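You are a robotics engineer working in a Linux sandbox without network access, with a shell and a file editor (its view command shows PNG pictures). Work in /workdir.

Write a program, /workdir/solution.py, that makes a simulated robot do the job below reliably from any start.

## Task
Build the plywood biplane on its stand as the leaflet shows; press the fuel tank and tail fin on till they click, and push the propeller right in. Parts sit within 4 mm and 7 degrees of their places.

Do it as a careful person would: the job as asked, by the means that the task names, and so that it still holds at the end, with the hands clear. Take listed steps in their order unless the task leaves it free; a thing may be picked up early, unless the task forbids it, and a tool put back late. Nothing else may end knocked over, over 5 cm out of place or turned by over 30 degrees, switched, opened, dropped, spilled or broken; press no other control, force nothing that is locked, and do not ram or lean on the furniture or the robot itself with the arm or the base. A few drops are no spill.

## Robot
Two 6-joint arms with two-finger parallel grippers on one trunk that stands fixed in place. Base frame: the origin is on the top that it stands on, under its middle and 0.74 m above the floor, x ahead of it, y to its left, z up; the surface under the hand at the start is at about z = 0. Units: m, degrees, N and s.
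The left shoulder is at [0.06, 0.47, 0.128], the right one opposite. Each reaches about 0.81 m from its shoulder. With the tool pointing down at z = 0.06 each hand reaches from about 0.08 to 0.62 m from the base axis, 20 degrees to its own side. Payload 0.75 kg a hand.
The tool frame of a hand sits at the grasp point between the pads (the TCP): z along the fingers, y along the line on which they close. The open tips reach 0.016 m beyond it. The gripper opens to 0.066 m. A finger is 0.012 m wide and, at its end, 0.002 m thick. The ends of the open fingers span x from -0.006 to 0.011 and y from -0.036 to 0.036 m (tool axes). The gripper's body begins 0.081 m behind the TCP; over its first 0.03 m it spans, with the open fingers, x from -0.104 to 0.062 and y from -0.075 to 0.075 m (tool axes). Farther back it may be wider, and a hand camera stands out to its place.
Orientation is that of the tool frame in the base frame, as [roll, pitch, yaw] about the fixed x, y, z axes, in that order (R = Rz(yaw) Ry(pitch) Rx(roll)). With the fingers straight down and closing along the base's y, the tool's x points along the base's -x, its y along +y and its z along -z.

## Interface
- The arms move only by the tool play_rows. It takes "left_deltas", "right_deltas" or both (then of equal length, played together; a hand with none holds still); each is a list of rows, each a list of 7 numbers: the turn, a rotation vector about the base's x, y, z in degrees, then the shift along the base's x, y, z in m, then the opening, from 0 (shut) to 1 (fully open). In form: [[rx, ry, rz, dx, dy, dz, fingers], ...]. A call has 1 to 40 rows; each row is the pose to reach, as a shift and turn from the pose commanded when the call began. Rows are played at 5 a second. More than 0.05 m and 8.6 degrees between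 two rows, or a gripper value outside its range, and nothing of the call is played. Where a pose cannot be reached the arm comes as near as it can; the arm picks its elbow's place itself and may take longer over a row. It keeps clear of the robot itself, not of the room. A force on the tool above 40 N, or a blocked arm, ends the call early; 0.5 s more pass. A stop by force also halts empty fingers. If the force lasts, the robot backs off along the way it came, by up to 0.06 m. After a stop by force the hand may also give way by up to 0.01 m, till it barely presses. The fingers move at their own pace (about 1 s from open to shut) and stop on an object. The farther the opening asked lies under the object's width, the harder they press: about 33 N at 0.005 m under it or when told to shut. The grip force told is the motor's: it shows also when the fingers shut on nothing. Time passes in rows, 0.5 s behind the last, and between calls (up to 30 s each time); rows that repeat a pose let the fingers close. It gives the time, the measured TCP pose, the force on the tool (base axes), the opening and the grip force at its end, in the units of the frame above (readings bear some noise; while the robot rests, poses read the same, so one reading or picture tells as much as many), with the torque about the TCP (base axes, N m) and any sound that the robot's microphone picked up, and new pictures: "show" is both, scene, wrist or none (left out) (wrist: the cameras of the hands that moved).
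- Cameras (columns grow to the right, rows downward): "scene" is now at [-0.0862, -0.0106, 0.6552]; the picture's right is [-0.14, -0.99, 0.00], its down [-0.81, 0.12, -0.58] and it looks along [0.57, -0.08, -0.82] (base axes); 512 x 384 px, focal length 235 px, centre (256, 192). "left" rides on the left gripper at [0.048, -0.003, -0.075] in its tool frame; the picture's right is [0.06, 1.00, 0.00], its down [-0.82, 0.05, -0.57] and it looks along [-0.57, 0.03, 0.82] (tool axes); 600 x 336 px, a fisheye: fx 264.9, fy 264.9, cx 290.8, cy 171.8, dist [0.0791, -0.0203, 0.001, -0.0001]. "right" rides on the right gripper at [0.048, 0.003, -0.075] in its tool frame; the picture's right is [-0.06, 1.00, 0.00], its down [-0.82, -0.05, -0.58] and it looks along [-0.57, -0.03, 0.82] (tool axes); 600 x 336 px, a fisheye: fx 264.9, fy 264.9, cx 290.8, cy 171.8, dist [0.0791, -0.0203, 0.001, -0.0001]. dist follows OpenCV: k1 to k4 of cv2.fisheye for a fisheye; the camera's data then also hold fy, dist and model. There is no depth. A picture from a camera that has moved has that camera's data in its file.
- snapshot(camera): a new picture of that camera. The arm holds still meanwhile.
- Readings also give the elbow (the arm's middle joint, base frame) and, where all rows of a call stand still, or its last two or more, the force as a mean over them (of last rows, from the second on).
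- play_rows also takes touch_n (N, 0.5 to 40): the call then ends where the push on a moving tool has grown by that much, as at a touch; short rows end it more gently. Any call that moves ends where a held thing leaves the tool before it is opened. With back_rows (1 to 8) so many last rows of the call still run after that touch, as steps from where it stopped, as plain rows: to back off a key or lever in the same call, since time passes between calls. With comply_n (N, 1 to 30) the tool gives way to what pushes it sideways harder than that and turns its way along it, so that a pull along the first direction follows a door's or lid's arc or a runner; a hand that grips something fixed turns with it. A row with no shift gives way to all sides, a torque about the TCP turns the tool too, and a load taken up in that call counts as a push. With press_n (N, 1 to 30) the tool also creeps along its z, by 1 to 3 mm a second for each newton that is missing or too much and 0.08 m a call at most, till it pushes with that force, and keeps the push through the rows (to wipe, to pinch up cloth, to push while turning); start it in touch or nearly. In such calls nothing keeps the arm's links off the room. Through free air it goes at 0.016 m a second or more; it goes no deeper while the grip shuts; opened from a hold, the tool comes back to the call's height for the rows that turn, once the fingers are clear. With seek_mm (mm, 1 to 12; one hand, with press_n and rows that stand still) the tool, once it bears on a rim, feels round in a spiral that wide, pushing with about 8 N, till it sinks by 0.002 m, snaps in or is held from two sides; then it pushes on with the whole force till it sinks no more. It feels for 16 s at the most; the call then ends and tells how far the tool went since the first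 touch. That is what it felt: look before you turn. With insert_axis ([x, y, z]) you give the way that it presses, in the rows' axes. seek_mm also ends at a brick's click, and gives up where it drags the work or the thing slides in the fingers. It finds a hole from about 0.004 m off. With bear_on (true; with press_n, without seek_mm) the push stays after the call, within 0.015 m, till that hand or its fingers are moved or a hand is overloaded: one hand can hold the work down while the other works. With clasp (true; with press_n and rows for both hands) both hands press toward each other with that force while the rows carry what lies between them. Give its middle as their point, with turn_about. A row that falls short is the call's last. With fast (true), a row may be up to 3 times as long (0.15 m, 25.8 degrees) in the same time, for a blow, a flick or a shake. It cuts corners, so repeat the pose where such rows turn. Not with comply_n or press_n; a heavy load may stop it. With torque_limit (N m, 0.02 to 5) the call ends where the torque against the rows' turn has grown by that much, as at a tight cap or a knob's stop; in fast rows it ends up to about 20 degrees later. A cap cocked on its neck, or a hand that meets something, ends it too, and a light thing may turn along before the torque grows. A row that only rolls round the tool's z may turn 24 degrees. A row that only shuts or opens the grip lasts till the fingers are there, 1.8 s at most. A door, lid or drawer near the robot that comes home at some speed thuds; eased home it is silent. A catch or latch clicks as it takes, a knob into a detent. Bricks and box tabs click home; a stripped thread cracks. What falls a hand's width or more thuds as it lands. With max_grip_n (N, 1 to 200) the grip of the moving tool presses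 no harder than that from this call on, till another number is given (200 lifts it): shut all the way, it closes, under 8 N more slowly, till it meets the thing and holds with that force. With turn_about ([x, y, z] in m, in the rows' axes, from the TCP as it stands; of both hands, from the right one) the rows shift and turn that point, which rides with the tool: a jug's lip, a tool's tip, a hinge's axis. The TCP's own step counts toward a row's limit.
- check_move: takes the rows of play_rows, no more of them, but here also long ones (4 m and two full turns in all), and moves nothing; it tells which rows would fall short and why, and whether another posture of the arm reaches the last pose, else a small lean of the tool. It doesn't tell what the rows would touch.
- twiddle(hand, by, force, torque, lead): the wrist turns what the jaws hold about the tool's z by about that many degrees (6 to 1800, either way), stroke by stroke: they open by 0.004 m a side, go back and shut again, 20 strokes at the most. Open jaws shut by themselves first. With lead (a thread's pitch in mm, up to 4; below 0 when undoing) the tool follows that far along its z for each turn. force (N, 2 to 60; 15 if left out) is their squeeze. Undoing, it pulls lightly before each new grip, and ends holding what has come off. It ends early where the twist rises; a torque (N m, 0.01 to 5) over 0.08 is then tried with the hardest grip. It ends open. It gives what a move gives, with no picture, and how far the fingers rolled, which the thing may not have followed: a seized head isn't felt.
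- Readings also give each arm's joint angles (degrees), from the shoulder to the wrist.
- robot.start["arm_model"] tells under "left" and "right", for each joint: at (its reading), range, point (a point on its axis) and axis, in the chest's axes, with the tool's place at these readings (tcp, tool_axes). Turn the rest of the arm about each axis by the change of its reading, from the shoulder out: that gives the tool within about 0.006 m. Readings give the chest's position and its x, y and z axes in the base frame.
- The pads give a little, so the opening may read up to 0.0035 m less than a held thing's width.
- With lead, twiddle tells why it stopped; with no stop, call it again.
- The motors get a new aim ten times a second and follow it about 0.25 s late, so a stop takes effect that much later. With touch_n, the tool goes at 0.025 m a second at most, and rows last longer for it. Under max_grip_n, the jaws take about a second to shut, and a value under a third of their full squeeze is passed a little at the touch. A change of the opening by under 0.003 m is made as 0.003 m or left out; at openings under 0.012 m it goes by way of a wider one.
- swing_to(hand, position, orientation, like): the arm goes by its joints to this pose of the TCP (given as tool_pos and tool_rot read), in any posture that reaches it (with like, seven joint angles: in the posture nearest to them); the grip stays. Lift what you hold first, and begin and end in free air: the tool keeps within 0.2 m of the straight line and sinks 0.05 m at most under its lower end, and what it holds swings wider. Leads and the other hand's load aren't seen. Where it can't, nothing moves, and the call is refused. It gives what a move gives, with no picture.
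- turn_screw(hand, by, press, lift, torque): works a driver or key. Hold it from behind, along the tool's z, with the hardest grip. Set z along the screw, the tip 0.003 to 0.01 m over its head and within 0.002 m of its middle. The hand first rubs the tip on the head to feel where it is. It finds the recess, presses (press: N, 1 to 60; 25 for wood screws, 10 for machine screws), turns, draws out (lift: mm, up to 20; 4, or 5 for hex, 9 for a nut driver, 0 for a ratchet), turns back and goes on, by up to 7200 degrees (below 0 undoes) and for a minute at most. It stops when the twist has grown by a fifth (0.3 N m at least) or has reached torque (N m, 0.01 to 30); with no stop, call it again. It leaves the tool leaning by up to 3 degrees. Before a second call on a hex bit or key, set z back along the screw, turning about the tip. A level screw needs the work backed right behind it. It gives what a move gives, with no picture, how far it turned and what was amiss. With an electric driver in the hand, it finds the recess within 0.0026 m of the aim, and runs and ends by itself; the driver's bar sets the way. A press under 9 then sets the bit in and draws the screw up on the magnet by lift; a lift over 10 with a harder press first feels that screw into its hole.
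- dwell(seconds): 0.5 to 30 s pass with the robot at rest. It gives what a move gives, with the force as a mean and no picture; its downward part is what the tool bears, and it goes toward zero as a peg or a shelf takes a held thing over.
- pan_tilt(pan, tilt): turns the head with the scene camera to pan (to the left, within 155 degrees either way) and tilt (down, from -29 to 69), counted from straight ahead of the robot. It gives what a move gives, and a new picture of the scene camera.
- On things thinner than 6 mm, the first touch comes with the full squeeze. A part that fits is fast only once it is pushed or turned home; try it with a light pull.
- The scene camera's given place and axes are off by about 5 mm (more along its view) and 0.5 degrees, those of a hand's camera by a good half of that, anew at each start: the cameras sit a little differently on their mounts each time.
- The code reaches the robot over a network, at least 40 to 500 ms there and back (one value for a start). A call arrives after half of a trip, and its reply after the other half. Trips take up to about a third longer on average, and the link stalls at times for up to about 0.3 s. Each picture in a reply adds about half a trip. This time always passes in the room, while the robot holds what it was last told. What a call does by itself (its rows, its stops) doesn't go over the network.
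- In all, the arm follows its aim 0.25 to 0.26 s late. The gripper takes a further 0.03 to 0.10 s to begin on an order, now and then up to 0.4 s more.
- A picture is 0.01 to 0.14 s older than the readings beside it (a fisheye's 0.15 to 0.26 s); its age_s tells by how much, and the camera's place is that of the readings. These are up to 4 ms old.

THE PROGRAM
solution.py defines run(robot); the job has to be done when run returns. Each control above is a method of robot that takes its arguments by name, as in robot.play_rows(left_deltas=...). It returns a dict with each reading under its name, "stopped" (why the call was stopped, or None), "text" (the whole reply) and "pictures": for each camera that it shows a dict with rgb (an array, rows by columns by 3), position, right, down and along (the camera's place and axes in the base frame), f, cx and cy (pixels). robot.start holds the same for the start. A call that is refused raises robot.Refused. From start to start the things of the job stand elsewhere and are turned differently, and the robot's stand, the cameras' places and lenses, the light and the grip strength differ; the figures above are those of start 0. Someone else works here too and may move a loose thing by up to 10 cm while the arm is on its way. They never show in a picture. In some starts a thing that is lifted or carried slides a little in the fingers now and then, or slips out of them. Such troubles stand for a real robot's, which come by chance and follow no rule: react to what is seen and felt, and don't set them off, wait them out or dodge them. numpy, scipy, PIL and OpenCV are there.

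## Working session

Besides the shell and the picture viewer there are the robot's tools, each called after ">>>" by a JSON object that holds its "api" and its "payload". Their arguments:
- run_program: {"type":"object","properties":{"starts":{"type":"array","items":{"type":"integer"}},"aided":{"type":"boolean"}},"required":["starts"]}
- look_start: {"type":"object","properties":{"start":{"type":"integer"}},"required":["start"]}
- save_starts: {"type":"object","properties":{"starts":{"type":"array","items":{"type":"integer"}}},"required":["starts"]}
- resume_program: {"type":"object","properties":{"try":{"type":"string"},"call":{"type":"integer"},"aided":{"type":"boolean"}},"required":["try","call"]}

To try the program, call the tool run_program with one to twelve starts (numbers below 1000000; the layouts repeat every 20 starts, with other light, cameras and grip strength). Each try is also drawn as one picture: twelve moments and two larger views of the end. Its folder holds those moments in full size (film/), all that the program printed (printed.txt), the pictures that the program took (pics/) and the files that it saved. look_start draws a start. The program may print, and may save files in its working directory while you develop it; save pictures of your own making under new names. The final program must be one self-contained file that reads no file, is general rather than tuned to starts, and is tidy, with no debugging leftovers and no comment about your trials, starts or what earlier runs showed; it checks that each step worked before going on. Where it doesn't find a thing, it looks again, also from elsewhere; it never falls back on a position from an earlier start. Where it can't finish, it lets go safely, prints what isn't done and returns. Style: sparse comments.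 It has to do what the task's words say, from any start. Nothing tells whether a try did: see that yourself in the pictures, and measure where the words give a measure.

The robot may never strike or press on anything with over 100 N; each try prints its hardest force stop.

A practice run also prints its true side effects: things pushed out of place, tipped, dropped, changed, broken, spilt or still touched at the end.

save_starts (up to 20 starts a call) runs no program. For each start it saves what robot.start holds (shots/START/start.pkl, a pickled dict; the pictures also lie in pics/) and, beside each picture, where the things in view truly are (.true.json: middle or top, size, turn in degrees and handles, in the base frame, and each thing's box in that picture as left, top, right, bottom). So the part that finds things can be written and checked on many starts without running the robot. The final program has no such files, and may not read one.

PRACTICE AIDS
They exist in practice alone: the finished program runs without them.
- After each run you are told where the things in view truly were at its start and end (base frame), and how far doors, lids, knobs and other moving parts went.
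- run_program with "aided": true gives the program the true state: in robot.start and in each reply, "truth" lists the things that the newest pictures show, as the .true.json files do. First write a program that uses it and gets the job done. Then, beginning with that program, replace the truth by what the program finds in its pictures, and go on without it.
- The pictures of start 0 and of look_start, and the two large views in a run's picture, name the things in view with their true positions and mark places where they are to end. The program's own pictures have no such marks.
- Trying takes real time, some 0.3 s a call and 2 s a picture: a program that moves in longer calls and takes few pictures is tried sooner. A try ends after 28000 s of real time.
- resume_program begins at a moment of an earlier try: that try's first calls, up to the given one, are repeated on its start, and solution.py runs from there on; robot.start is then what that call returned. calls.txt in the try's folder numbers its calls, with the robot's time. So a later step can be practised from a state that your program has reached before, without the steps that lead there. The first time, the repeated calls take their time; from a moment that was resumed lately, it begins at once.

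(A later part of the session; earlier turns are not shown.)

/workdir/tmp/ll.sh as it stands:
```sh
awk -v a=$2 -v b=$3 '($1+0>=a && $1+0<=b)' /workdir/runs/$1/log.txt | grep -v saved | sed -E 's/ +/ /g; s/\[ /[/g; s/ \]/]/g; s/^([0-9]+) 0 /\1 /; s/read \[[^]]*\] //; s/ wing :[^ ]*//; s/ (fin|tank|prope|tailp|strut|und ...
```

```bash
cd /workdir; cat src/i_job.py
```

```text
from h_find import *
# ---------------------------------------------------------------- the job

LOOSENESS = spread(np.array([.2, .2, .3]), np.array([.5, 1.1, .6]))


class Fitting:
    """Joins a held part to its bearer: one corner of the joint goes in first and feels for the walls.

    A stage is the corner's place (x, y and height in mm from the joint's entry), the tilt and the push (N).
    """

    def __init__(self, job, arm, thing, corner):
        self.job, self.rig, self.arm, self.thing, self.part, self.corner = job, job.rig, arm, thing, PARTS[thing.name], corner
        self.axes, self.tip = self.part.mouth[:3, :3], apply(self.part.mouth, np.r_[corner * self.part.size / 2, 0])
        self.inward, self.depth = corner * (1 if self.part.male else -1), self.part.depth / MM
        self.stage, self.entered, self.fixed, self.grasp = np.r_[self.place(), 0, 0, 0, 0], False, None, thing.T
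        # The stand slides under a firm push from the front, and the lower wing dips under a strut.
        self.firmness, self.give = (.35, 20 * DEG) if thing is job.propeller else (1, 10 * DEG)
        self.lean, self.dip = (1.25 if corner[0] * thing.place[0, 3] > 0 else .8, 1.5) if thing in job.struts else (1, 0)

    def tool(self, stage):
        goal = self.job.goal(self.thing, self.entered) if self.fixed is None else self.fixed
        shift = self.axes @ (stage[:3] * MM + self.part.depth * Z)
        return goal @ pose(p=shift) @ tilted(self.part, self.corner, stage[3] * self.lean) @ inv(self.thing.T)

    def place(self):
        return ((apply(inv(self.job.goal(self.thing)) @ self.thing.pose(), self.tip) - self.tip) @ self.axes - self.part.depth * Z) / MM

    def go(self, place, tilt, push=(0, 0, 0), rows=8, tail=4):
        stage = np.r_[place, tilt, push]
        stages = np.linspace(self.stage, stage, rows + 1)[1:]
        pushes = self.firmness * stages[:, 4:] @ (self.job.goal(self.thing)[:3, :3] @ self.axes).T
        self.rig.follow(self.arm, [self.tool(s) for s in stages], apply(self.thing.T, self.tip), pushes, tail)
        self.stage = stage

    def push(self, force, rows=8, tail=4):
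        self.go([0, 0, -self.depth], 0, -force * Z, rows, tail)

    def look(self, touched=True):
        bearer = self.job.bearer(self.thing)
        self.job.watch(self.arm, self.thing, touched, bearer)
        fits = [t.fit for t in [self.job.stand] + self.job.done if t.fit]
        if not bearer.seen and sum((fit.support - .5) * fit.count for fit in fits) <= 0:
            raise Trouble('the %s is not where it should be' % bearer.name)
        if norm(between(self.grasp, self.thing.T)[3:]) > self.give:
            raise Trouble('the %s has turned in the fingers' % self.thing.name)
        return self.place()

    def hover(self):
        rig, arm, aside = self.rig, self.arm, -2.6 * self.inward
        self.stage = np.r_[aside, 14, 1, 0, 0, 0]
        if norm(self.place()) > 40:
            rig.travel(arm, self.tool(self.stage + [0, 0, 20, 0, 0, 0, 0]))
            self.look(False)
        rig.glide(arm, self.tool(self.stage), tail=4)
        self.look(False)
        self.stage[2] = 4
        for _ in range(3):
            rig.settle(arm, self.tool(self.stage), MM, apply(self.thing.T, self.tip), 1)
            if abs(self.look(False)[:2] - aside).max() < 1.3:
                break

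    def enter(self):
        self.hover()
        if self.dip:
            self.fixed = self.job.goal(self.thing)
        self.go(np.r_[self.stage[:2], -.5 - self.dip], 1, -2 * Z)
        beyond, (likely, sure) = np.full(2, .6), (2, 2) if self.thing is self.job.propeller else (2.3, 3.4)
        for rows in (12, 6, 6, 6):
            self.go(np.r_[beyond * self.inward, -1 - self.dip], 1, np.r_[.2 * self.inward, -2], rows)
            place = self.look()
            short = -place[:2] * self.inward
            if -place[2] > (likely if short.max() < .7 else sure) or short.min() < -2:
                break
            beyond += np.clip(short + .8, 0, 2)
        self.stage[:3], self.fixed = place, None
        return -place[2] > likely - .1

    def slide(self):
        x, y, z = self.stage[:3]
        self.go([x / 2, y / 2, z - .5], 0, np.r_[.1 * self.inward, -2], rows=10)
        height = self.look()[2] + self.depth
        self.entered = True
        if self.thing is self.job.upper_wing and height < self.depth - 1:
            # Lifted clear, the struts stand upright again.
            self.go([0, 0, 10 - self.depth], 0, rows=5, tail=8)
            self.look()
            self.go([0, 0, 5 - self.depth], 0, -Z, rows=6, tail=6)
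            return self.look()[2] + self.depth < 9
        for force in (2.5,) if self.dip else (2.5, 4, 6):
            if height < (3.3 if self.thing.name in SNAPPING else 1) or height > self.depth - 1:
                break
            self.stage[2] = height - self.depth
            self.push(force, 6 + int(height), 6)
            height = self.look()[2] + self.depth
        return height < min(4, self.depth / 2)

    def withdraw(self):
        """Draws the part out; if its bearer comes along, puts both back."""
        self.go([0, 0, 10], 0, rows=10 - int(self.place()[2]) // 2)
        if self.look()[2] > 0:
            return True
        self.entered = True
        self.push(2.5, 20, 6)
        return False

    def finish(self):
        job, thing = self.job, self.thing
        if thing.name in SNAPPING and self.place()[2] + self.depth < 5:
            for force in (11, 17, 24):
                if not job.clicked(thing):
                    self.push(force)
            self.push(1)
        if thing is job.propeller:
            self.push(2.5)
        else:
            self.rig.glide(self.arm, self.arm.pose(), tail=6)
        job.leave(thing)
        job.release(self.arm)
        job.watch(self.arm, thing, True, job.bearer(thing))


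class Job(Finder):
    def __init__(self, robot):
        super().__init__(Rig(robot))
        self.stand, self.done, self.tried, self.attempt = self.furniture['stand'], [], [], 0
        _, self.lower_wing, self.fuselage, *self.struts, self.upper_wing, self.tank, _, self.fin, self.propeller = self.parts
        self.stand.place = pose()
        for thing in self.parts:
            thing.place, thing.clicks, thing.stuck = PARTS[thing.name].place.copy(), np.inf, False
        self.struts[1].place[0, 3] *= -1

    def bearer(self, thing):
        return next(t for t in [self.stand] + self.parts if t.name == PARTS[thing.name].on)

    def goal(self, thing, upright=False):
        """Where a part belongs: on its bearer as that stands, or as it would stand if nothing tilted it."""
        bearer = self.lower_wing if upright and thing is self.upper_wing else self.bearer(thing)
        T = bearer.pose()
        if upright and bearer is not self.stand:
            mouth = PARTS[bearer.name].mouth
            G = self.goal(bearer, True) @ mouth
            T = G @ pose(rz(rotvec((inv(G) @ T @ mouth)[:3, :3])[2])) @ inv(mouth)
        return T @ inv(bearer.place) @ thing.place

    def planner(self, thing):
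        return Planner(self.rig, thing, self.goal(thing))

    def foresee(self, thing, shift=0 * Z):
        """A planner for the time when the parts before this one are in their places."""
        k, S = self.parts.index(thing), shifted(self.stand.pose(), shift)
        obstacles = self.world.bodies(*self.parts[:k + 1], *self.rig.arms) + [(p.shape, S @ p.place) for p in self.parts[:k]]
        return Planner(self.rig, thing, S @ thing.place, obstacles)

    def misfit(self, thing):
        """How far a part's joint is aside, short of home and turned; the propeller's spin is told apart."""
        mouth = PARTS[thing.name].mouth
        d = between(pose(), inv(self.goal(thing) @ mouth) @ thing.pose() @ mouth)
        return norm(d[:2]), d[2], norm(d[3:5] if thing is self.propeller else d[3:]), abs(d[5])

    def joined(self, thing):
        aside, short, turned, _ = self.misfit(thing)
        return aside < 4 * MM and -4 * MM < short < PARTS[thing.name].depth - MM and turned < 12 * DEG

    def home(self, thing, tolerance, angle=5 * DEG):
        return thing.seen and self.joined(thing) and self.misfit(thing)[1] < tolerance and self.misfit(thing)[2] < angle

    def clicked(self, thing):
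        return thing.name in SNAPPING and self.rig.clicks > thing.clicks

    def shaken(self):
        self.stand.loosen(spread(np.array([1, 1, .01]), np.array([.02, .02, .5])))
        for thing in self.done:
            thing.relax(inv(thing.parent.place) @ thing.place, LOOSENESS, .7)

    def watch(self, arm, thing, touched=False, *others):
        """Looks at a part in the hand, or about to be, and at the model."""
        if touched:
            self.shaken()
        if thing is arm.held:
            if arm.empty():
                raise Trouble('the %s has slipped out' % thing.name)
            thing.loosen(spread(.3, .6) if touched else spread(.1, .2), arm.pose() @ pose(p=PAD))
        self.rig.look(arm, thing, self.stand, *others)
        if not thing.seen:
            raise Trouble('the %s is not where it should be' % thing.name)

    # ------------------------------------------------------------ handling

    @staticmethod
    def hold(arm):
        """The grip that a hand truly has."""
        return Grip(inv(arm.held.T), arm.grip.width, arm.grip.cost)

    def reach(self, arm, thing, grip, where):
        """Puts the open fingers round a part; where() gives its pose as each look corrects it."""
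        rig = self.rig
        self.tried.append((arm, grip))
        if thing.parent not in rig.arms:
            rig.park(rig.other(arm))
        rig.fingers(arm, grip.opening)
        rig.travel(arm, backed(where() @ grip.T, .05))
        self.watch(arm, thing)
        rig.glide(arm, backed(where() @ grip.T, .024), tail=4)
        self.watch(arm, thing)
        rig.settle(arm, where() @ grip.T if thing.parent else grounded(thing.name, where(), grip, 0), 1.2 * MM, tries=2)

    def take(self, arm, thing, grip):
        self.reach(arm, thing, grip, thing.pose)
        self.rig.fingers(arm, 0)
        if abs(arm.width + 1.5 * MM - grip.width) > (3.5 + grip.askew / 4) * MM:
            thing.found = thing.parent is not None or self.attempt % 2 == 0
            raise Trouble('the fingers did not close on the %s' % thing.name)
        thing.attach(arm)
        thing.loosen(*thing.doubt())
        thing.loosen(spread(1.5, 2 + X * grip.askew * .6), arm.pose() @ pose(p=PAD))
        arm.held, arm.grip, thing.stuck = thing, grip, False
        self.world.constrain(about(-apply(thing.pose() @ grip.T, PAD))[:3].T.dot(arm.pose()[:3, 1])[None] @ (thing.jacobian() - arm.jacobian()),
                             -apply(thing.T @ grip.T, PAD)[1:2], np.eye(1) * (.4 * MM) ** 2)

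    def choose(self, thing, to_fit=True):
        """The arm and grip to pick a part up with. One that lies in a corner is dragged out first."""
        for tight in (False, False, True):
            planner = self.planner(thing)
            picks = planner.picks(tight, self.tried)
            if picks:
                plan = to_fit and planner.plan(picks)[1]
                return plan[0][:2] if plan else picks[0][1:]
            if not tight and thing.parent is None:
                self.drag(thing)
        raise Trouble('no way to pick the %s up' % thing.name)

    def drag(self, thing):
        """Pinches a loose part anyhow and slides it to where there is more room round it, if there is such a place."""
        rig, T, centre, planner = self.rig, thing.pose(), thing.centre(), self.planner(thing)
        others = planner.obstacles + FIXTURES

        def room(way, limit, bodies=others + GUARDS):
            return gap([(thing.shape, shifted(T, way))], bodies, limit)

        def cramp(way):
            return .15 * norm(way) - min(3 * room(way, .04), room(way + .06 * Z, .1), room(way + .12 * Z, .1))

        ways = [0 * Z] + [rz(angle * DEG) @ X * length for angle in range(0, 360, 20) for length in (.02, .05, .08)]
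        pinches = planner.pinches()
        for way in itertools.takewhile(np.any, sorted(ways, key=cramp)):
            if min(room(w, .004, others) for w in np.linspace(0, way, 10)) < room(0 * Z, .004, others) - .5 * MM:
                continue
            for arm, grip in pinches:
                path = [shifted(T @ grip.T, w + 2 * MM * Z) for w in np.linspace(0, way, 6)]
                if strain(arm, path) < np.inf and planner.cramp(arm, path, grip.opening, MM) < np.inf:
                    self.reach(arm, thing, grip, thing.pose)
                    rig.fingers(arm, 0)
                    thing.found = False
                    rig.glide(arm, shifted(arm.pose(), way + 2 * MM * Z))
                    self.release(arm)
                    return self.search_at(thing, centre + way, []) or self.search(thing)

    def pick(self, thing, to_fit=True):
        arm, grip = self.choose(thing, to_fit)
        self.take(arm, thing, grip)
        self.retreat(arm)
        self.watch(arm, thing)

    def release(self, arm):
        arm.held = None
        self.rig.fingers(arm, arm.width + 13 * MM)
        self.rig.glide(arm, backed(arm.pose(), .04))

    def retreat(self, arm):
        """Draws a hand, with what it holds, back from what is near."""
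        rig, thing = self.rig, arm.held
        if thing:
            way = self.goal(thing)[:3, :3] @ PARTS[thing.name].out if self.joined(thing) else Z
            return rig.glide(arm, shifted(arm.pose(), .04 * way))
        if arm.opening == 0 and arm.width > 2 * MM:
            rig.fingers(arm, arm.width + 13 * MM)
        if rig.room(arm, arm.q + arm.bias, self.world.bodies(arm), .02) < .015:
            rig.glide(arm, backed(arm.pose(), .04))

    def leave(self, thing):
        """Notes that a part is left on its joint, down which it may slide."""
        short, part = self.misfit(thing)[1], PARTS[thing.name]
        thing.attach(self.bearer(thing))
        thing.T = shifted(thing.T, -max(short, 0) / 2 * part.out * part.out[2] - min(short, 0) * part.out)
        thing.loosen(spread(.4 + Z * (1 + abs(short) / MM / 2), 1.5 + Z * 5 * (thing is self.propeller)), thing.pose() @ part.mouth)

    def put_down(self, arm):
        """Lays a held part on a free spot of the table, turned so that it can be fitted from there."""
        rig, thing, options = self.rig, arm.held, []
        others, R, planner = self.world.bodies(arm, thing), thing.pose()[:3, :3], self.foresee(thing)
        shunned = np.array([apply(self.stand.pose(), self.upper_wing.place[:3, 3]), *SHOULDER.values()])[:, :2]

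        def effort(T):
            crowding = 40 * np.maximum([.18, .24, .24] - norm(shunned - apply(T, thing.shape.mid)[:2], axis=1), 0).sum()
            return strain(arm, [T @ inv(thing.T)]) + 2 * (T @ inv(thing.T))[2, 2] + crowding + 2 * norm(between(thing.pose(), T)[:3])

        def free(T, margin):
            return (effort(T) < np.inf and gap([(thing.shape, T)], others + FIXTURES, margin) >= margin
                    and rig.room(arm, ik(arm.side, T @ inv(thing.T)), others, .002, arm.width + .013) > 0)

        def prospect(T):
            planner.start = T
            return min(planner.plan(planner.picks(False))[0], 20)

        for margin in (.04, .015):
            for up, yaw in itertools.product([*rests(thing.name), R[2]], range(0, 360, 30)) if not options else ():
                level = rz(yaw * DEG) @ upright(R @ up) @ R
                heights = thing.shape.corners @ level[2]
                risk = 100 * np.ptp(heights) + 20 * (np.ptp(heights) > .04 or all(up @ rest < .99 for rest in rests(thing.name)))
                spots = [pose(level, (x, y, 2 * MM - heights.min())) for x in np.arange(.12, .46, .055) for y in np.arange(-.33, .34, .055)]
                options += [(effort(T) + risk, T) for T in itertools.islice((T for T in sorted(spots, key=effort) if free(T, margin)), 1)]
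        if not options:
            raise Trouble('no place to lay the %s down' % thing.name)
        T = min(sorted(options, key=lambda o: o[0])[:10], key=lambda o: o[0] + prospect(o[1]))[1] @ inv(thing.T)
        rig.travel(arm, shifted(T, .03 * Z))
        rig.glide(arm, T, tail=6)
        thing.attach(None)
        thing.loosen(spread(3, 5))
        self.release(arm)

    def move_aside(self, thing):
        if thing.parent not in self.rig.arms:
            self.locate(thing)
            self.pick(thing, False)
        self.put_down(thing.parent)
        self.locate(thing)

    def make_room(self, margin):
        """Moves loose parts aside that the growing model would put out of reach if it came nearer by the margin."""
        for thing in self.parts[len(self.done) + 1:]:
            way = (thing.centre() - self.stand.centre()) * [1, 1, 0]
            if thing.found and thing.parent is None and norm(way) < .25 and not self.foresee(thing, margin * unit(way)).picks(False):
                self.venture(self.move_aside, thing)

    def fetch(self, thing):
        """Gets a part into the hand that can fit it."""
        rig = self.rig
        for _ in range(5):
            if thing.parent not in rig.arms:
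                self.pick(thing)
            giver = thing.parent
            plan = self.planner(thing).plan([(0, giver, self.hold(giver))])[1]
            if not plan:
                self.move_aside(thing)
            elif len(plan) == 1:
                return giver
            else:
                arm, grip, meeting = plan[1]
                rig.travel(giver, meeting @ inv(thing.T))
                self.watch(giver, thing)
                self.take(arm, thing, grip)
                rig.glide(giver, giver.pose(), tail=6)
                self.release(giver)
                rig.park(giver)
                self.watch(arm, thing)
        raise Trouble('no grip to fit the %s with' % thing.name)

    # ------------------------------------------------------------ building

    def seat(self, arm, thing):
        thing.attach(arm, inv(self.planner(thing).best_seating(arm, self.hold(arm))[1]))
        for k in range(5):
            corners = self.planner(thing).corners(arm, self.hold(arm), self.goal(thing))
            if not corners:
                break
            fitting = Fitting(self, arm, thing, corners[k % len(corners)][1])
            if fitting.enter() and fitting.slide() or not fitting.withdraw():
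                return fitting.finish()
        raise Trouble('the %s does not go on' % thing.name)

    def poking(self, point, axes, width):
        """An arm, and a pose in which its fingertips, open along one of the axes, can press down on a point."""
        options, obstacles = [], self.world.bodies(*self.rig.arms)
        for arm, axis, sign, lean in itertools.product(self.rig.arms, axes, (1, -1), range(-45, 46, 15)):
            approach = turn(axis * lean * DEG) @ -Z
            R = np.c_[np.cross(axis * sign, approach), axis * sign, approach]
            tip = np.array([4 - 4.9 * np.sign(round(R[2, 0], 2)), 0, 16]) * MM
            T = pose(R, point - R @ tip)
            options.append((strain(arm, [T, shifted(T, .03 * Z)]) + abs(lean) / 15, arm, T, tip))
        for cost, arm, T, tip in sorted(options, key=lambda o: o[0]):
            if cost < np.inf and all(self.rig.room(arm, ik(arm.side, shifted(T, up * Z)), obstacles, .004, width) > .002 for up in (.004, .03)):
                return arm, T, tip
        return None, None, None

    def approach(self, arm, thing, target, tip, width):
        """Brings the fingertips to rest just above their target on a part."""
        rig = self.rig
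        rig.park(rig.other(arm))
        rig.travel(arm, target(.03))
        self.watch(arm, thing, True)
        rig.fingers(arm, width)
        rig.glide(arm, target(.008), tail=4)
        rig.look(arm, thing)
        rig.settle(arm, target(.003), MM, tip, 2)

    def press(self, thing, forces):
        """Presses a part down with the fingertips, harder each time, till it clicks."""
        rig, (point, axes, width) = self.rig, PARTS[thing.name].spot
        point, width = np.array(point) * MM, width * MM
        arm, T, tip = self.poking(apply(thing.pose(), point), [self.stand.pose()[:3, :3] @ axis for axis in axes], width)

        def target(height=0.):
            return shifted(T, apply(thing.pose(), point) - apply(T, tip) + height * Z)

        if not arm:
            raise Trouble('no way to press on the %s' % thing.name)
        self.approach(arm, thing, target, tip, width)
        for before, force in zip([0, *forces], forces):
            rig.follow(arm, [target()] * 8, tip, np.outer(np.linspace(before, force, 8), -Z), 4)
            if self.clicked(thing):
                break
        rig.follow(arm, [target()] * 8, tip, np.outer(np.linspace(force, 0, 8), -Z), 0)
        rig.glide(arm, target(.03))
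        self.shaken()
        self.leave(thing)
        self.inspect(thing, self.bearer(thing))

    def bed_down(self, thing):
        if not self.home(thing, 1.5 * MM):
            self.inspect(thing, self.bearer(thing))
        if thing.seen and self.joined(thing) and not self.home(thing, 1.5 * MM):
            self.press(thing, (6,))
        return self.home(thing, 2.3 * MM)

    def snap_on(self, thing):
        for forces in ((12, 19, 26), (22, 27)):
            if not self.clicked(thing) and thing.seen and self.joined(thing):
                self.press(thing, forces)
        return self.clicked(thing) or self.home(thing, MM)

    def push_in(self, thing):
        """Grips the propeller again where it sits till it is level and right in."""
        for tries_left in (2, 1, 0):
            self.inspect(thing, self.fuselage, side=-self.stand.pose()[:3, 1])
            if not (tries_left and thing.seen and self.joined(thing)) or self.home(thing, 1.2 * MM) and self.misfit(thing)[3] < 5 * DEG:
                return self.home(thing, 2.3 * MM, 7 * DEG)
            arm, grip = self.choose(thing)
            self.take(arm, thing, grip)
            self.watch(arm, thing, True, self.fuselage)
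            fitting = Fitting(self, arm, thing, CORNERS[0])
            self.rig.glide(arm, fitting.tool(fitting.stage), speed=.008)
            fitting.push(2.5)
            fitting.look()
            fitting.finish()

    def fit(self, thing):
        if thing.parent in self.rig.arms:
            self.regain(thing)
        if not self.clicked(thing):
            if thing.parent not in self.rig.arms:
                self.locate(thing)
            if thing.parent is not self.bearer(thing) or thing.stuck or not self.joined(thing):
                self.seat(self.fetch(thing), thing)
        if not (self.snap_on if thing.name in SNAPPING else self.push_in if thing is self.propeller else self.bed_down)(thing):
            thing.stuck = True
            raise Trouble('the %s is not home' % thing.name)
        thing.relax(inv(thing.parent.place) @ thing.place, LOOSENESS, .5)
        self.done.append(thing)

    def level(self, fuselage):
        """Presses the fuselage down if a strut has tipped the wing under it."""
        if abs((inv(self.stand.pose()) @ self.lower_wing.pose())[2, 0]) > np.sin(2.5 * DEG):
            self.press(fuselage, (6,))

    def offset(self, thing):
        """How far the middle of a part is from its place, in the stand's axes."""
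        return apply(inv(self.stand.pose()) @ thing.pose(), thing.shape.mid) - apply(thing.place, thing.shape.mid)

    def centre_tail(self):
        """Nearly shuts the fingers round the fin's place."""
        picks = [p for p in self.planner(self.fin).picks(False, self.tried) if p[2].width < 7 * MM]
        for _, arm, grip in picks[:1]:
            self.reach(arm, self.fin, grip, lambda: self.stand.pose() @ self.fin.place)
            self.rig.fingers(arm, grip.width + 1.2 * MM)
            self.release(arm)

    def reseat(self):
        """Lifts the model by its tank till the struts stand free, and lowers it squarely."""
        rig, tank = self.rig, self.tank
        arm, grip = self.choose(tank, False)
        self.reach(arm, tank, grip, tank.pose)
        rig.fingers(arm, 0)
        T = self.stand.pose() @ tank.place @ inv(tank.pose()) @ arm.pose()
        rig.glide(arm, shifted(T, 8.5 * MM * Z), speed=.005, tail=10)
        rig.follow(arm, [shifted(T, h * MM * Z) for h in np.linspace(8, 0, 20)], pushes=np.outer(np.geomspace(.3, 3, 20), -Z))
        rig.glide(arm, arm.pose(), tail=6)
        self.release(arm)
        for thing in self.done:
            thing.relax(inv(thing.parent.place) @ thing.place, 2 * LOOSENESS, .3)

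    def true_up(self, fuselage):
        """Sets the model square on its stand where the play of the joints has added up."""
        for tries_left in (5, 4, 3, 2, 1, 0):
            self.shaken()
            fuselage.loosen(spread(.5, 1))
            visited = []
            for _ in range(2):
                self.inspect(self.stand, fuselage, self.upper_wing, distance=.26, visited=visited)
            if tries_left and max(norm(self.offset(self.tank)), *(abs(self.offset(t)[2]) for t in self.done)) > 2 * MM:
                self.reseat()
            elif tries_left and abs(self.offset(self.fin)[0]) > 2.2 * MM:
                self.centre_tail()
            else:
                break

    def audit(self, thing):
        """Strikes a fitted part off the list if no look finds it in its place."""
        visited = []
        while not (self.home(thing, 3 * MM, 7 * DEG) and thing.fit.support > .6):
            if len(visited) == 3:
                return self.done.remove(thing)
            self.inspect(thing, self.bearer(thing), visited=visited)

    def build(self):
        for _ in range(2 * len(self.parts)):
            thing = next((t for t in self.parts if t not in self.done), None)
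            if thing is None:
                break
            if thing in self.struts and self.upper_wing in self.done:
                self.done.remove(self.upper_wing)
                self.persist(self.move_aside, self.upper_wing)
            if thing in (self.lower_wing, self.upper_wing):
                self.make_room(.015 * (thing is self.lower_wing))
            thing.clicks = self.rig.clicks
            self.persist(self.fit, thing)
            if thing in self.struts:
                self.venture(self.level, self.fuselage)
            if thing in (*self.struts, self.upper_wing):
                for strut in [t for t in self.struts if t in self.done]:
                    self.persist(self.audit, strut)
        if len(self.done) == len(self.parts):
            self.venture(self.true_up, self.fuselage)
        for thing in self.done[::-1]:
            self.persist(self.audit, thing)

    # ------------------------------------------------------------ mishaps

    def persist(self, action, thing, attempts=10):
        self.tried = []
        for self.attempt in range(attempts):
            try:
                if self.attempt:
                    self.recover(thing)
                return action(thing)
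            except (Trouble, self.rig.robot.Refused, np.linalg.LinAlgError) as trouble:
                print(trouble)
        raise Trouble('giving up on the %s' % thing.name)

    def venture(self, action, thing):
        """Tries a step that the job may do without."""
        try:
            self.persist(action, thing, 4)
        except Trouble:
            self.persist(self.let_go, thing)

    def recover(self, thing):
        """Finds out what the hands still hold, and gets them clear."""
        rig = self.rig
        rig.call('dwell', seconds=1)
        holders = [arm for arm in rig.arms if arm.held and not arm.empty() and not self.clicked(thing)]
        for arm in rig.arms:
            arm.held = thing if arm in holders and (arm is thing.parent or thing.parent not in holders) else None
            if arm.held and arm is not thing.parent:
                thing.attach(arm)
        if thing.parent in rig.arms and not holders:
            if self.joined(thing) or self.clicked(thing):
                self.leave(thing)
            else:
                thing.attach(None)
                thing.found = False
        for arm in sorted(rig.arms, key=lambda arm: arm.held is not None):
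            if arm.held is None or rig.room(arm, arm.q + arm.bias, self.world.bodies(arm, thing), .03, load=(thing.shape, thing.T)) < .03:
                self.retreat(arm)
        if holders:
            self.look_over()

    def regain(self, thing):
        """Sees how a part lies in the hand; if that fails, or after several mishaps, lays it down."""
        arm = thing.parent
        thing.loosen(*thing.doubt())
        self.rig.look(arm, thing)
        if self.attempt % 3 == 0 or not thing.seen:
            self.put_down(arm)

    def let_go(self, thing):
        if not self.attempt:
            self.recover(thing)
        if thing.parent in self.rig.arms:
            self.put_down(thing.parent)

    def wind_up(self):
        """Lays down what is still held and takes the hands away."""
        for thing in self.parts:
            if thing.parent in self.rig.arms:
                with contextlib.suppress(Trouble):
                    self.persist(self.let_go, thing, 3)
        with contextlib.suppress(Trouble):
            self.persist(lambda _: self.clear_view(), self.propeller, 3)


def run(robot):
    job = Job(robot)
    try:
        job.persist(lambda _: job.survey(), job.parts[0], 3)
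        job.build()
    except Trouble as trouble:
        print(trouble)
    job.wind_up()
    missing = [thing.name for thing in job.parts if thing not in job.done or norm(job.offset(thing)) > 4 * MM]
    print('Not done: ' + ', '.join(missing) if missing else 'The biplane is built.')
```

```bash
cd /workdir; W=150 bash tmp/ll.sh 035_start120 186 250
```

```text
186 look fusel:0.94/111 *strut:0.83/112
186 plan strut 0.4 [('right', 6, [0.0, 3.0, 29.0], [0.0, 0.2, -1.0])]
188 look *stand:0.99/55 *lower:0.81/232 fusel:0.82/265 *strut:0.70/114
188 stage [2.6 2.6 14. 1. 0. 0. 0.] seen [0.4 2.6 37.5] rot [-1.2 2.3 -0.1] S [248. -13.9]
190 look *stand:0.99/23 *lower:0.75/233 fusel:0.81/268 *strut:0.72/114
190 stage [2.6 2.6 14. 1. 0. 0. 0.] seen [1.1 3.4 11.2] rot [-0.8 2.3 -0.3] S [248. -13.9]
192 look *stand:1.00/13 *lower:0.75/217 fusel:0.78/278 *strut:0.75/114
192 stage [2.6 2.6 4. 1. 0. 0. 0.] seen [1. 3.9 2.5] rot [-0.7 2.4 -0.] S [248. -13.9]
194 look *stand:0.98/23 *lower:0.75/224 fusel:0.79/278 *strut:0.74/113
194 stage [2.6 2.6 4. 1. 0. 0. 0.] seen [3.8 2.5 5.8] rot [-1.2 1.8 0.1] S [248. -13.9]
197 look *stand:0.98/12 *lower:0.75/195 fusel:0.76/294 *strut:0.73/114
197 stage [-0.6 -0.6 -2.5 1. -0.2 -0.2 -2.] seen [-0.4 0.1 -0.7] rot [-1.1 -3.1 0.7] S [247.9 -14.]
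199 look *stand:0.94/12 *lower:0.76/201 fusel:0.79/294 *strut:0.74/115
199 stage [-1. -1.5 -2.5 1. -0.2 -0.2 -2.] seen [-0.4 -0.3 -1.] rot [-0.6 -2.7 0.7] S [248.2 -13.9]
201 look *stand:0.95/12 *lower:0.75/199 fusel:0.75/289 *strut:0.70/112
201 stage [-1.4 -2. -2.5 1. -0.2 -0.2 -2.] seen [-0.4 -0.8 -1.] rot [-0.9 -2.7 0.6] S [248.6 -13.7]
203 look *stand:0.95/12 *lower:0.73/200 fusel:0.76/296 *strut:0.70/112
203 stage [-1.8 -2.1 -2.5 1. -0.2 -0.2 -2.] seen [-0.4 -0.8 -0.8] rot [-0.7 -3.4 0.7] S [247.8 -14.]
205 look *stand:0.84/36 *lower:0.79/227 fusel:0.86/274 *strut:0.72/110
205 stage [0 0 10 0 0 0 0] seen [-1.9 -2.3 7.5] rot [-0.3 5.4 -1.4] S [248.3 -13.9]
205 > withdraw strut 
207 look *stand:0.99/34 *lower:0.83/246 fusel:0.81/272 *strut:0.73/109
207 stage [2.6 -2.6 14. 1. 0. 0. 0.] seen [2.4 -3.4 10.] rot [1.5 2.6 0.1] S [248.1 -13.9]
209 look *stand:0.94/36 *lower:0.82/233 fusel:0.81/267 *strut:0.73/109
209 stage [2.6 -2.6 4. 1. 0. 0. 0.] seen [2.8 -1.4 1.6] rot [1.4 2.3 -0.3] S [248.1 -13.9]
212 look *stand:0.99/29 *lower:0.82/201 fusel:0.78/269 *strut:0.75/110
212 stage [-0.6 0.6 -2.5 1. -0.2 0.2 -2.] seen [-0.2 -0. -1.7] rot [2.1 -3.4 -0.8] S [247.5 -13.8]
214 look *stand:0.99/27 *lower:0.79/207 fusel:0.40/245 *strut:0.75/113
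214 stage [-1.2 1.4 -2.5 1. -0.2 0.2 -2.] seen [0.1 -0.1 -1.3] rot [3. -3.1 -1.2] S [247.7 -14.1]
216 look *stand:0.98/27 *lower:0.78/208 fusel:0.26/247 *strut:0.77/113
216 stage [-2.1 2.4 -2.5 1. -0.2 0.2 -2.] seen [-0.1 0.1 -0.7] rot [3.2 -3.4 -0.9] S [247.4 -14.4]
218 look *stand:0.99/27 *lower:0.77/213 fusel:0.53/258 *strut:0.77/111
218 stage [-2.8 3. -2.5 1. -0.2 0.2 -2.] seen [-0.2 0.3 -0.2] rot [4. -1.2 -1.] S [247.1 -15.6]
220 look *stand:0.99/29 *lower:0.79/199 fusel:0.22/255 *strut:0.76/111
220 stage [0 0 10 0 0 0 0] seen [0.1 -0.2 -1.1] rot [-2.1 8.4 0.5] S [247.7 -15.9]
221 538 > withdraw strut STUCK
225 look *stand:0.97/29 *lower:0.80/207 fusel:0.87/222 *strut:0.81/77 upper:0.96/13
225 DONE strut [-0.3 0.1 -0.2 0. 0.2 0.1] clicks 0
225 audit strut [-0.3 0.1 -0.2 0. 0.2 0.1]
228 look fusel:0.90/126 *strut:0.91/129
228 plan strut 0.4 [('right', 36, [0.0, 0.0, 52.0], [0.0, 0.0, -1.0])]
231 look *stand:0.37/82 fusel:0.99/186 *strut:0.98/104
233 look *stand:0.33/48 fusel:0.97/192 *strut:0.98/130
237 576 took strut w 34.9 [-0.4 -0. 0.2 0.3 -0. -0.]
239 look *stand:0.34/73 fusel:0.94/168 *strut:0.98/176
239 plan strut 0.3 [('right', 36, [-0.0, -0.0, 53.0], [-0.0, 0.0, -1.0])]
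241 look *stand:0.75/69 *lower:0.17/79 fusel:0.02/159 *strut:0.92/177
241 TROUBLE the lower wing is not where it should be
241 > recover strut
242 586 > look_over
244 594 look stand:0.75/38 fusel:0.98/61 lower:0.27/31 fusel:0.10/39 upper:0.85/41
245 look stand:0.38/35 fusel:1.00/82 lower:0.24/54 *strut:0.93/176
245 plan strut 0.3 [('right', 36, [1.0, 0.0, 52.0], [0.0, -0.0, -1.0])]
247 look *stand:0.76/69 *lower:0.17/81 fusel:0.02/159 *strut:0.93/178
247 TROUBLE the lower wing is not where it should be
247 > recover strut
248 603 > look_over
250 611 look stand:0.74/37 fusel:0.98/57 lower:0.29/31 fusel:0.08/39 upper:0.83/41
```

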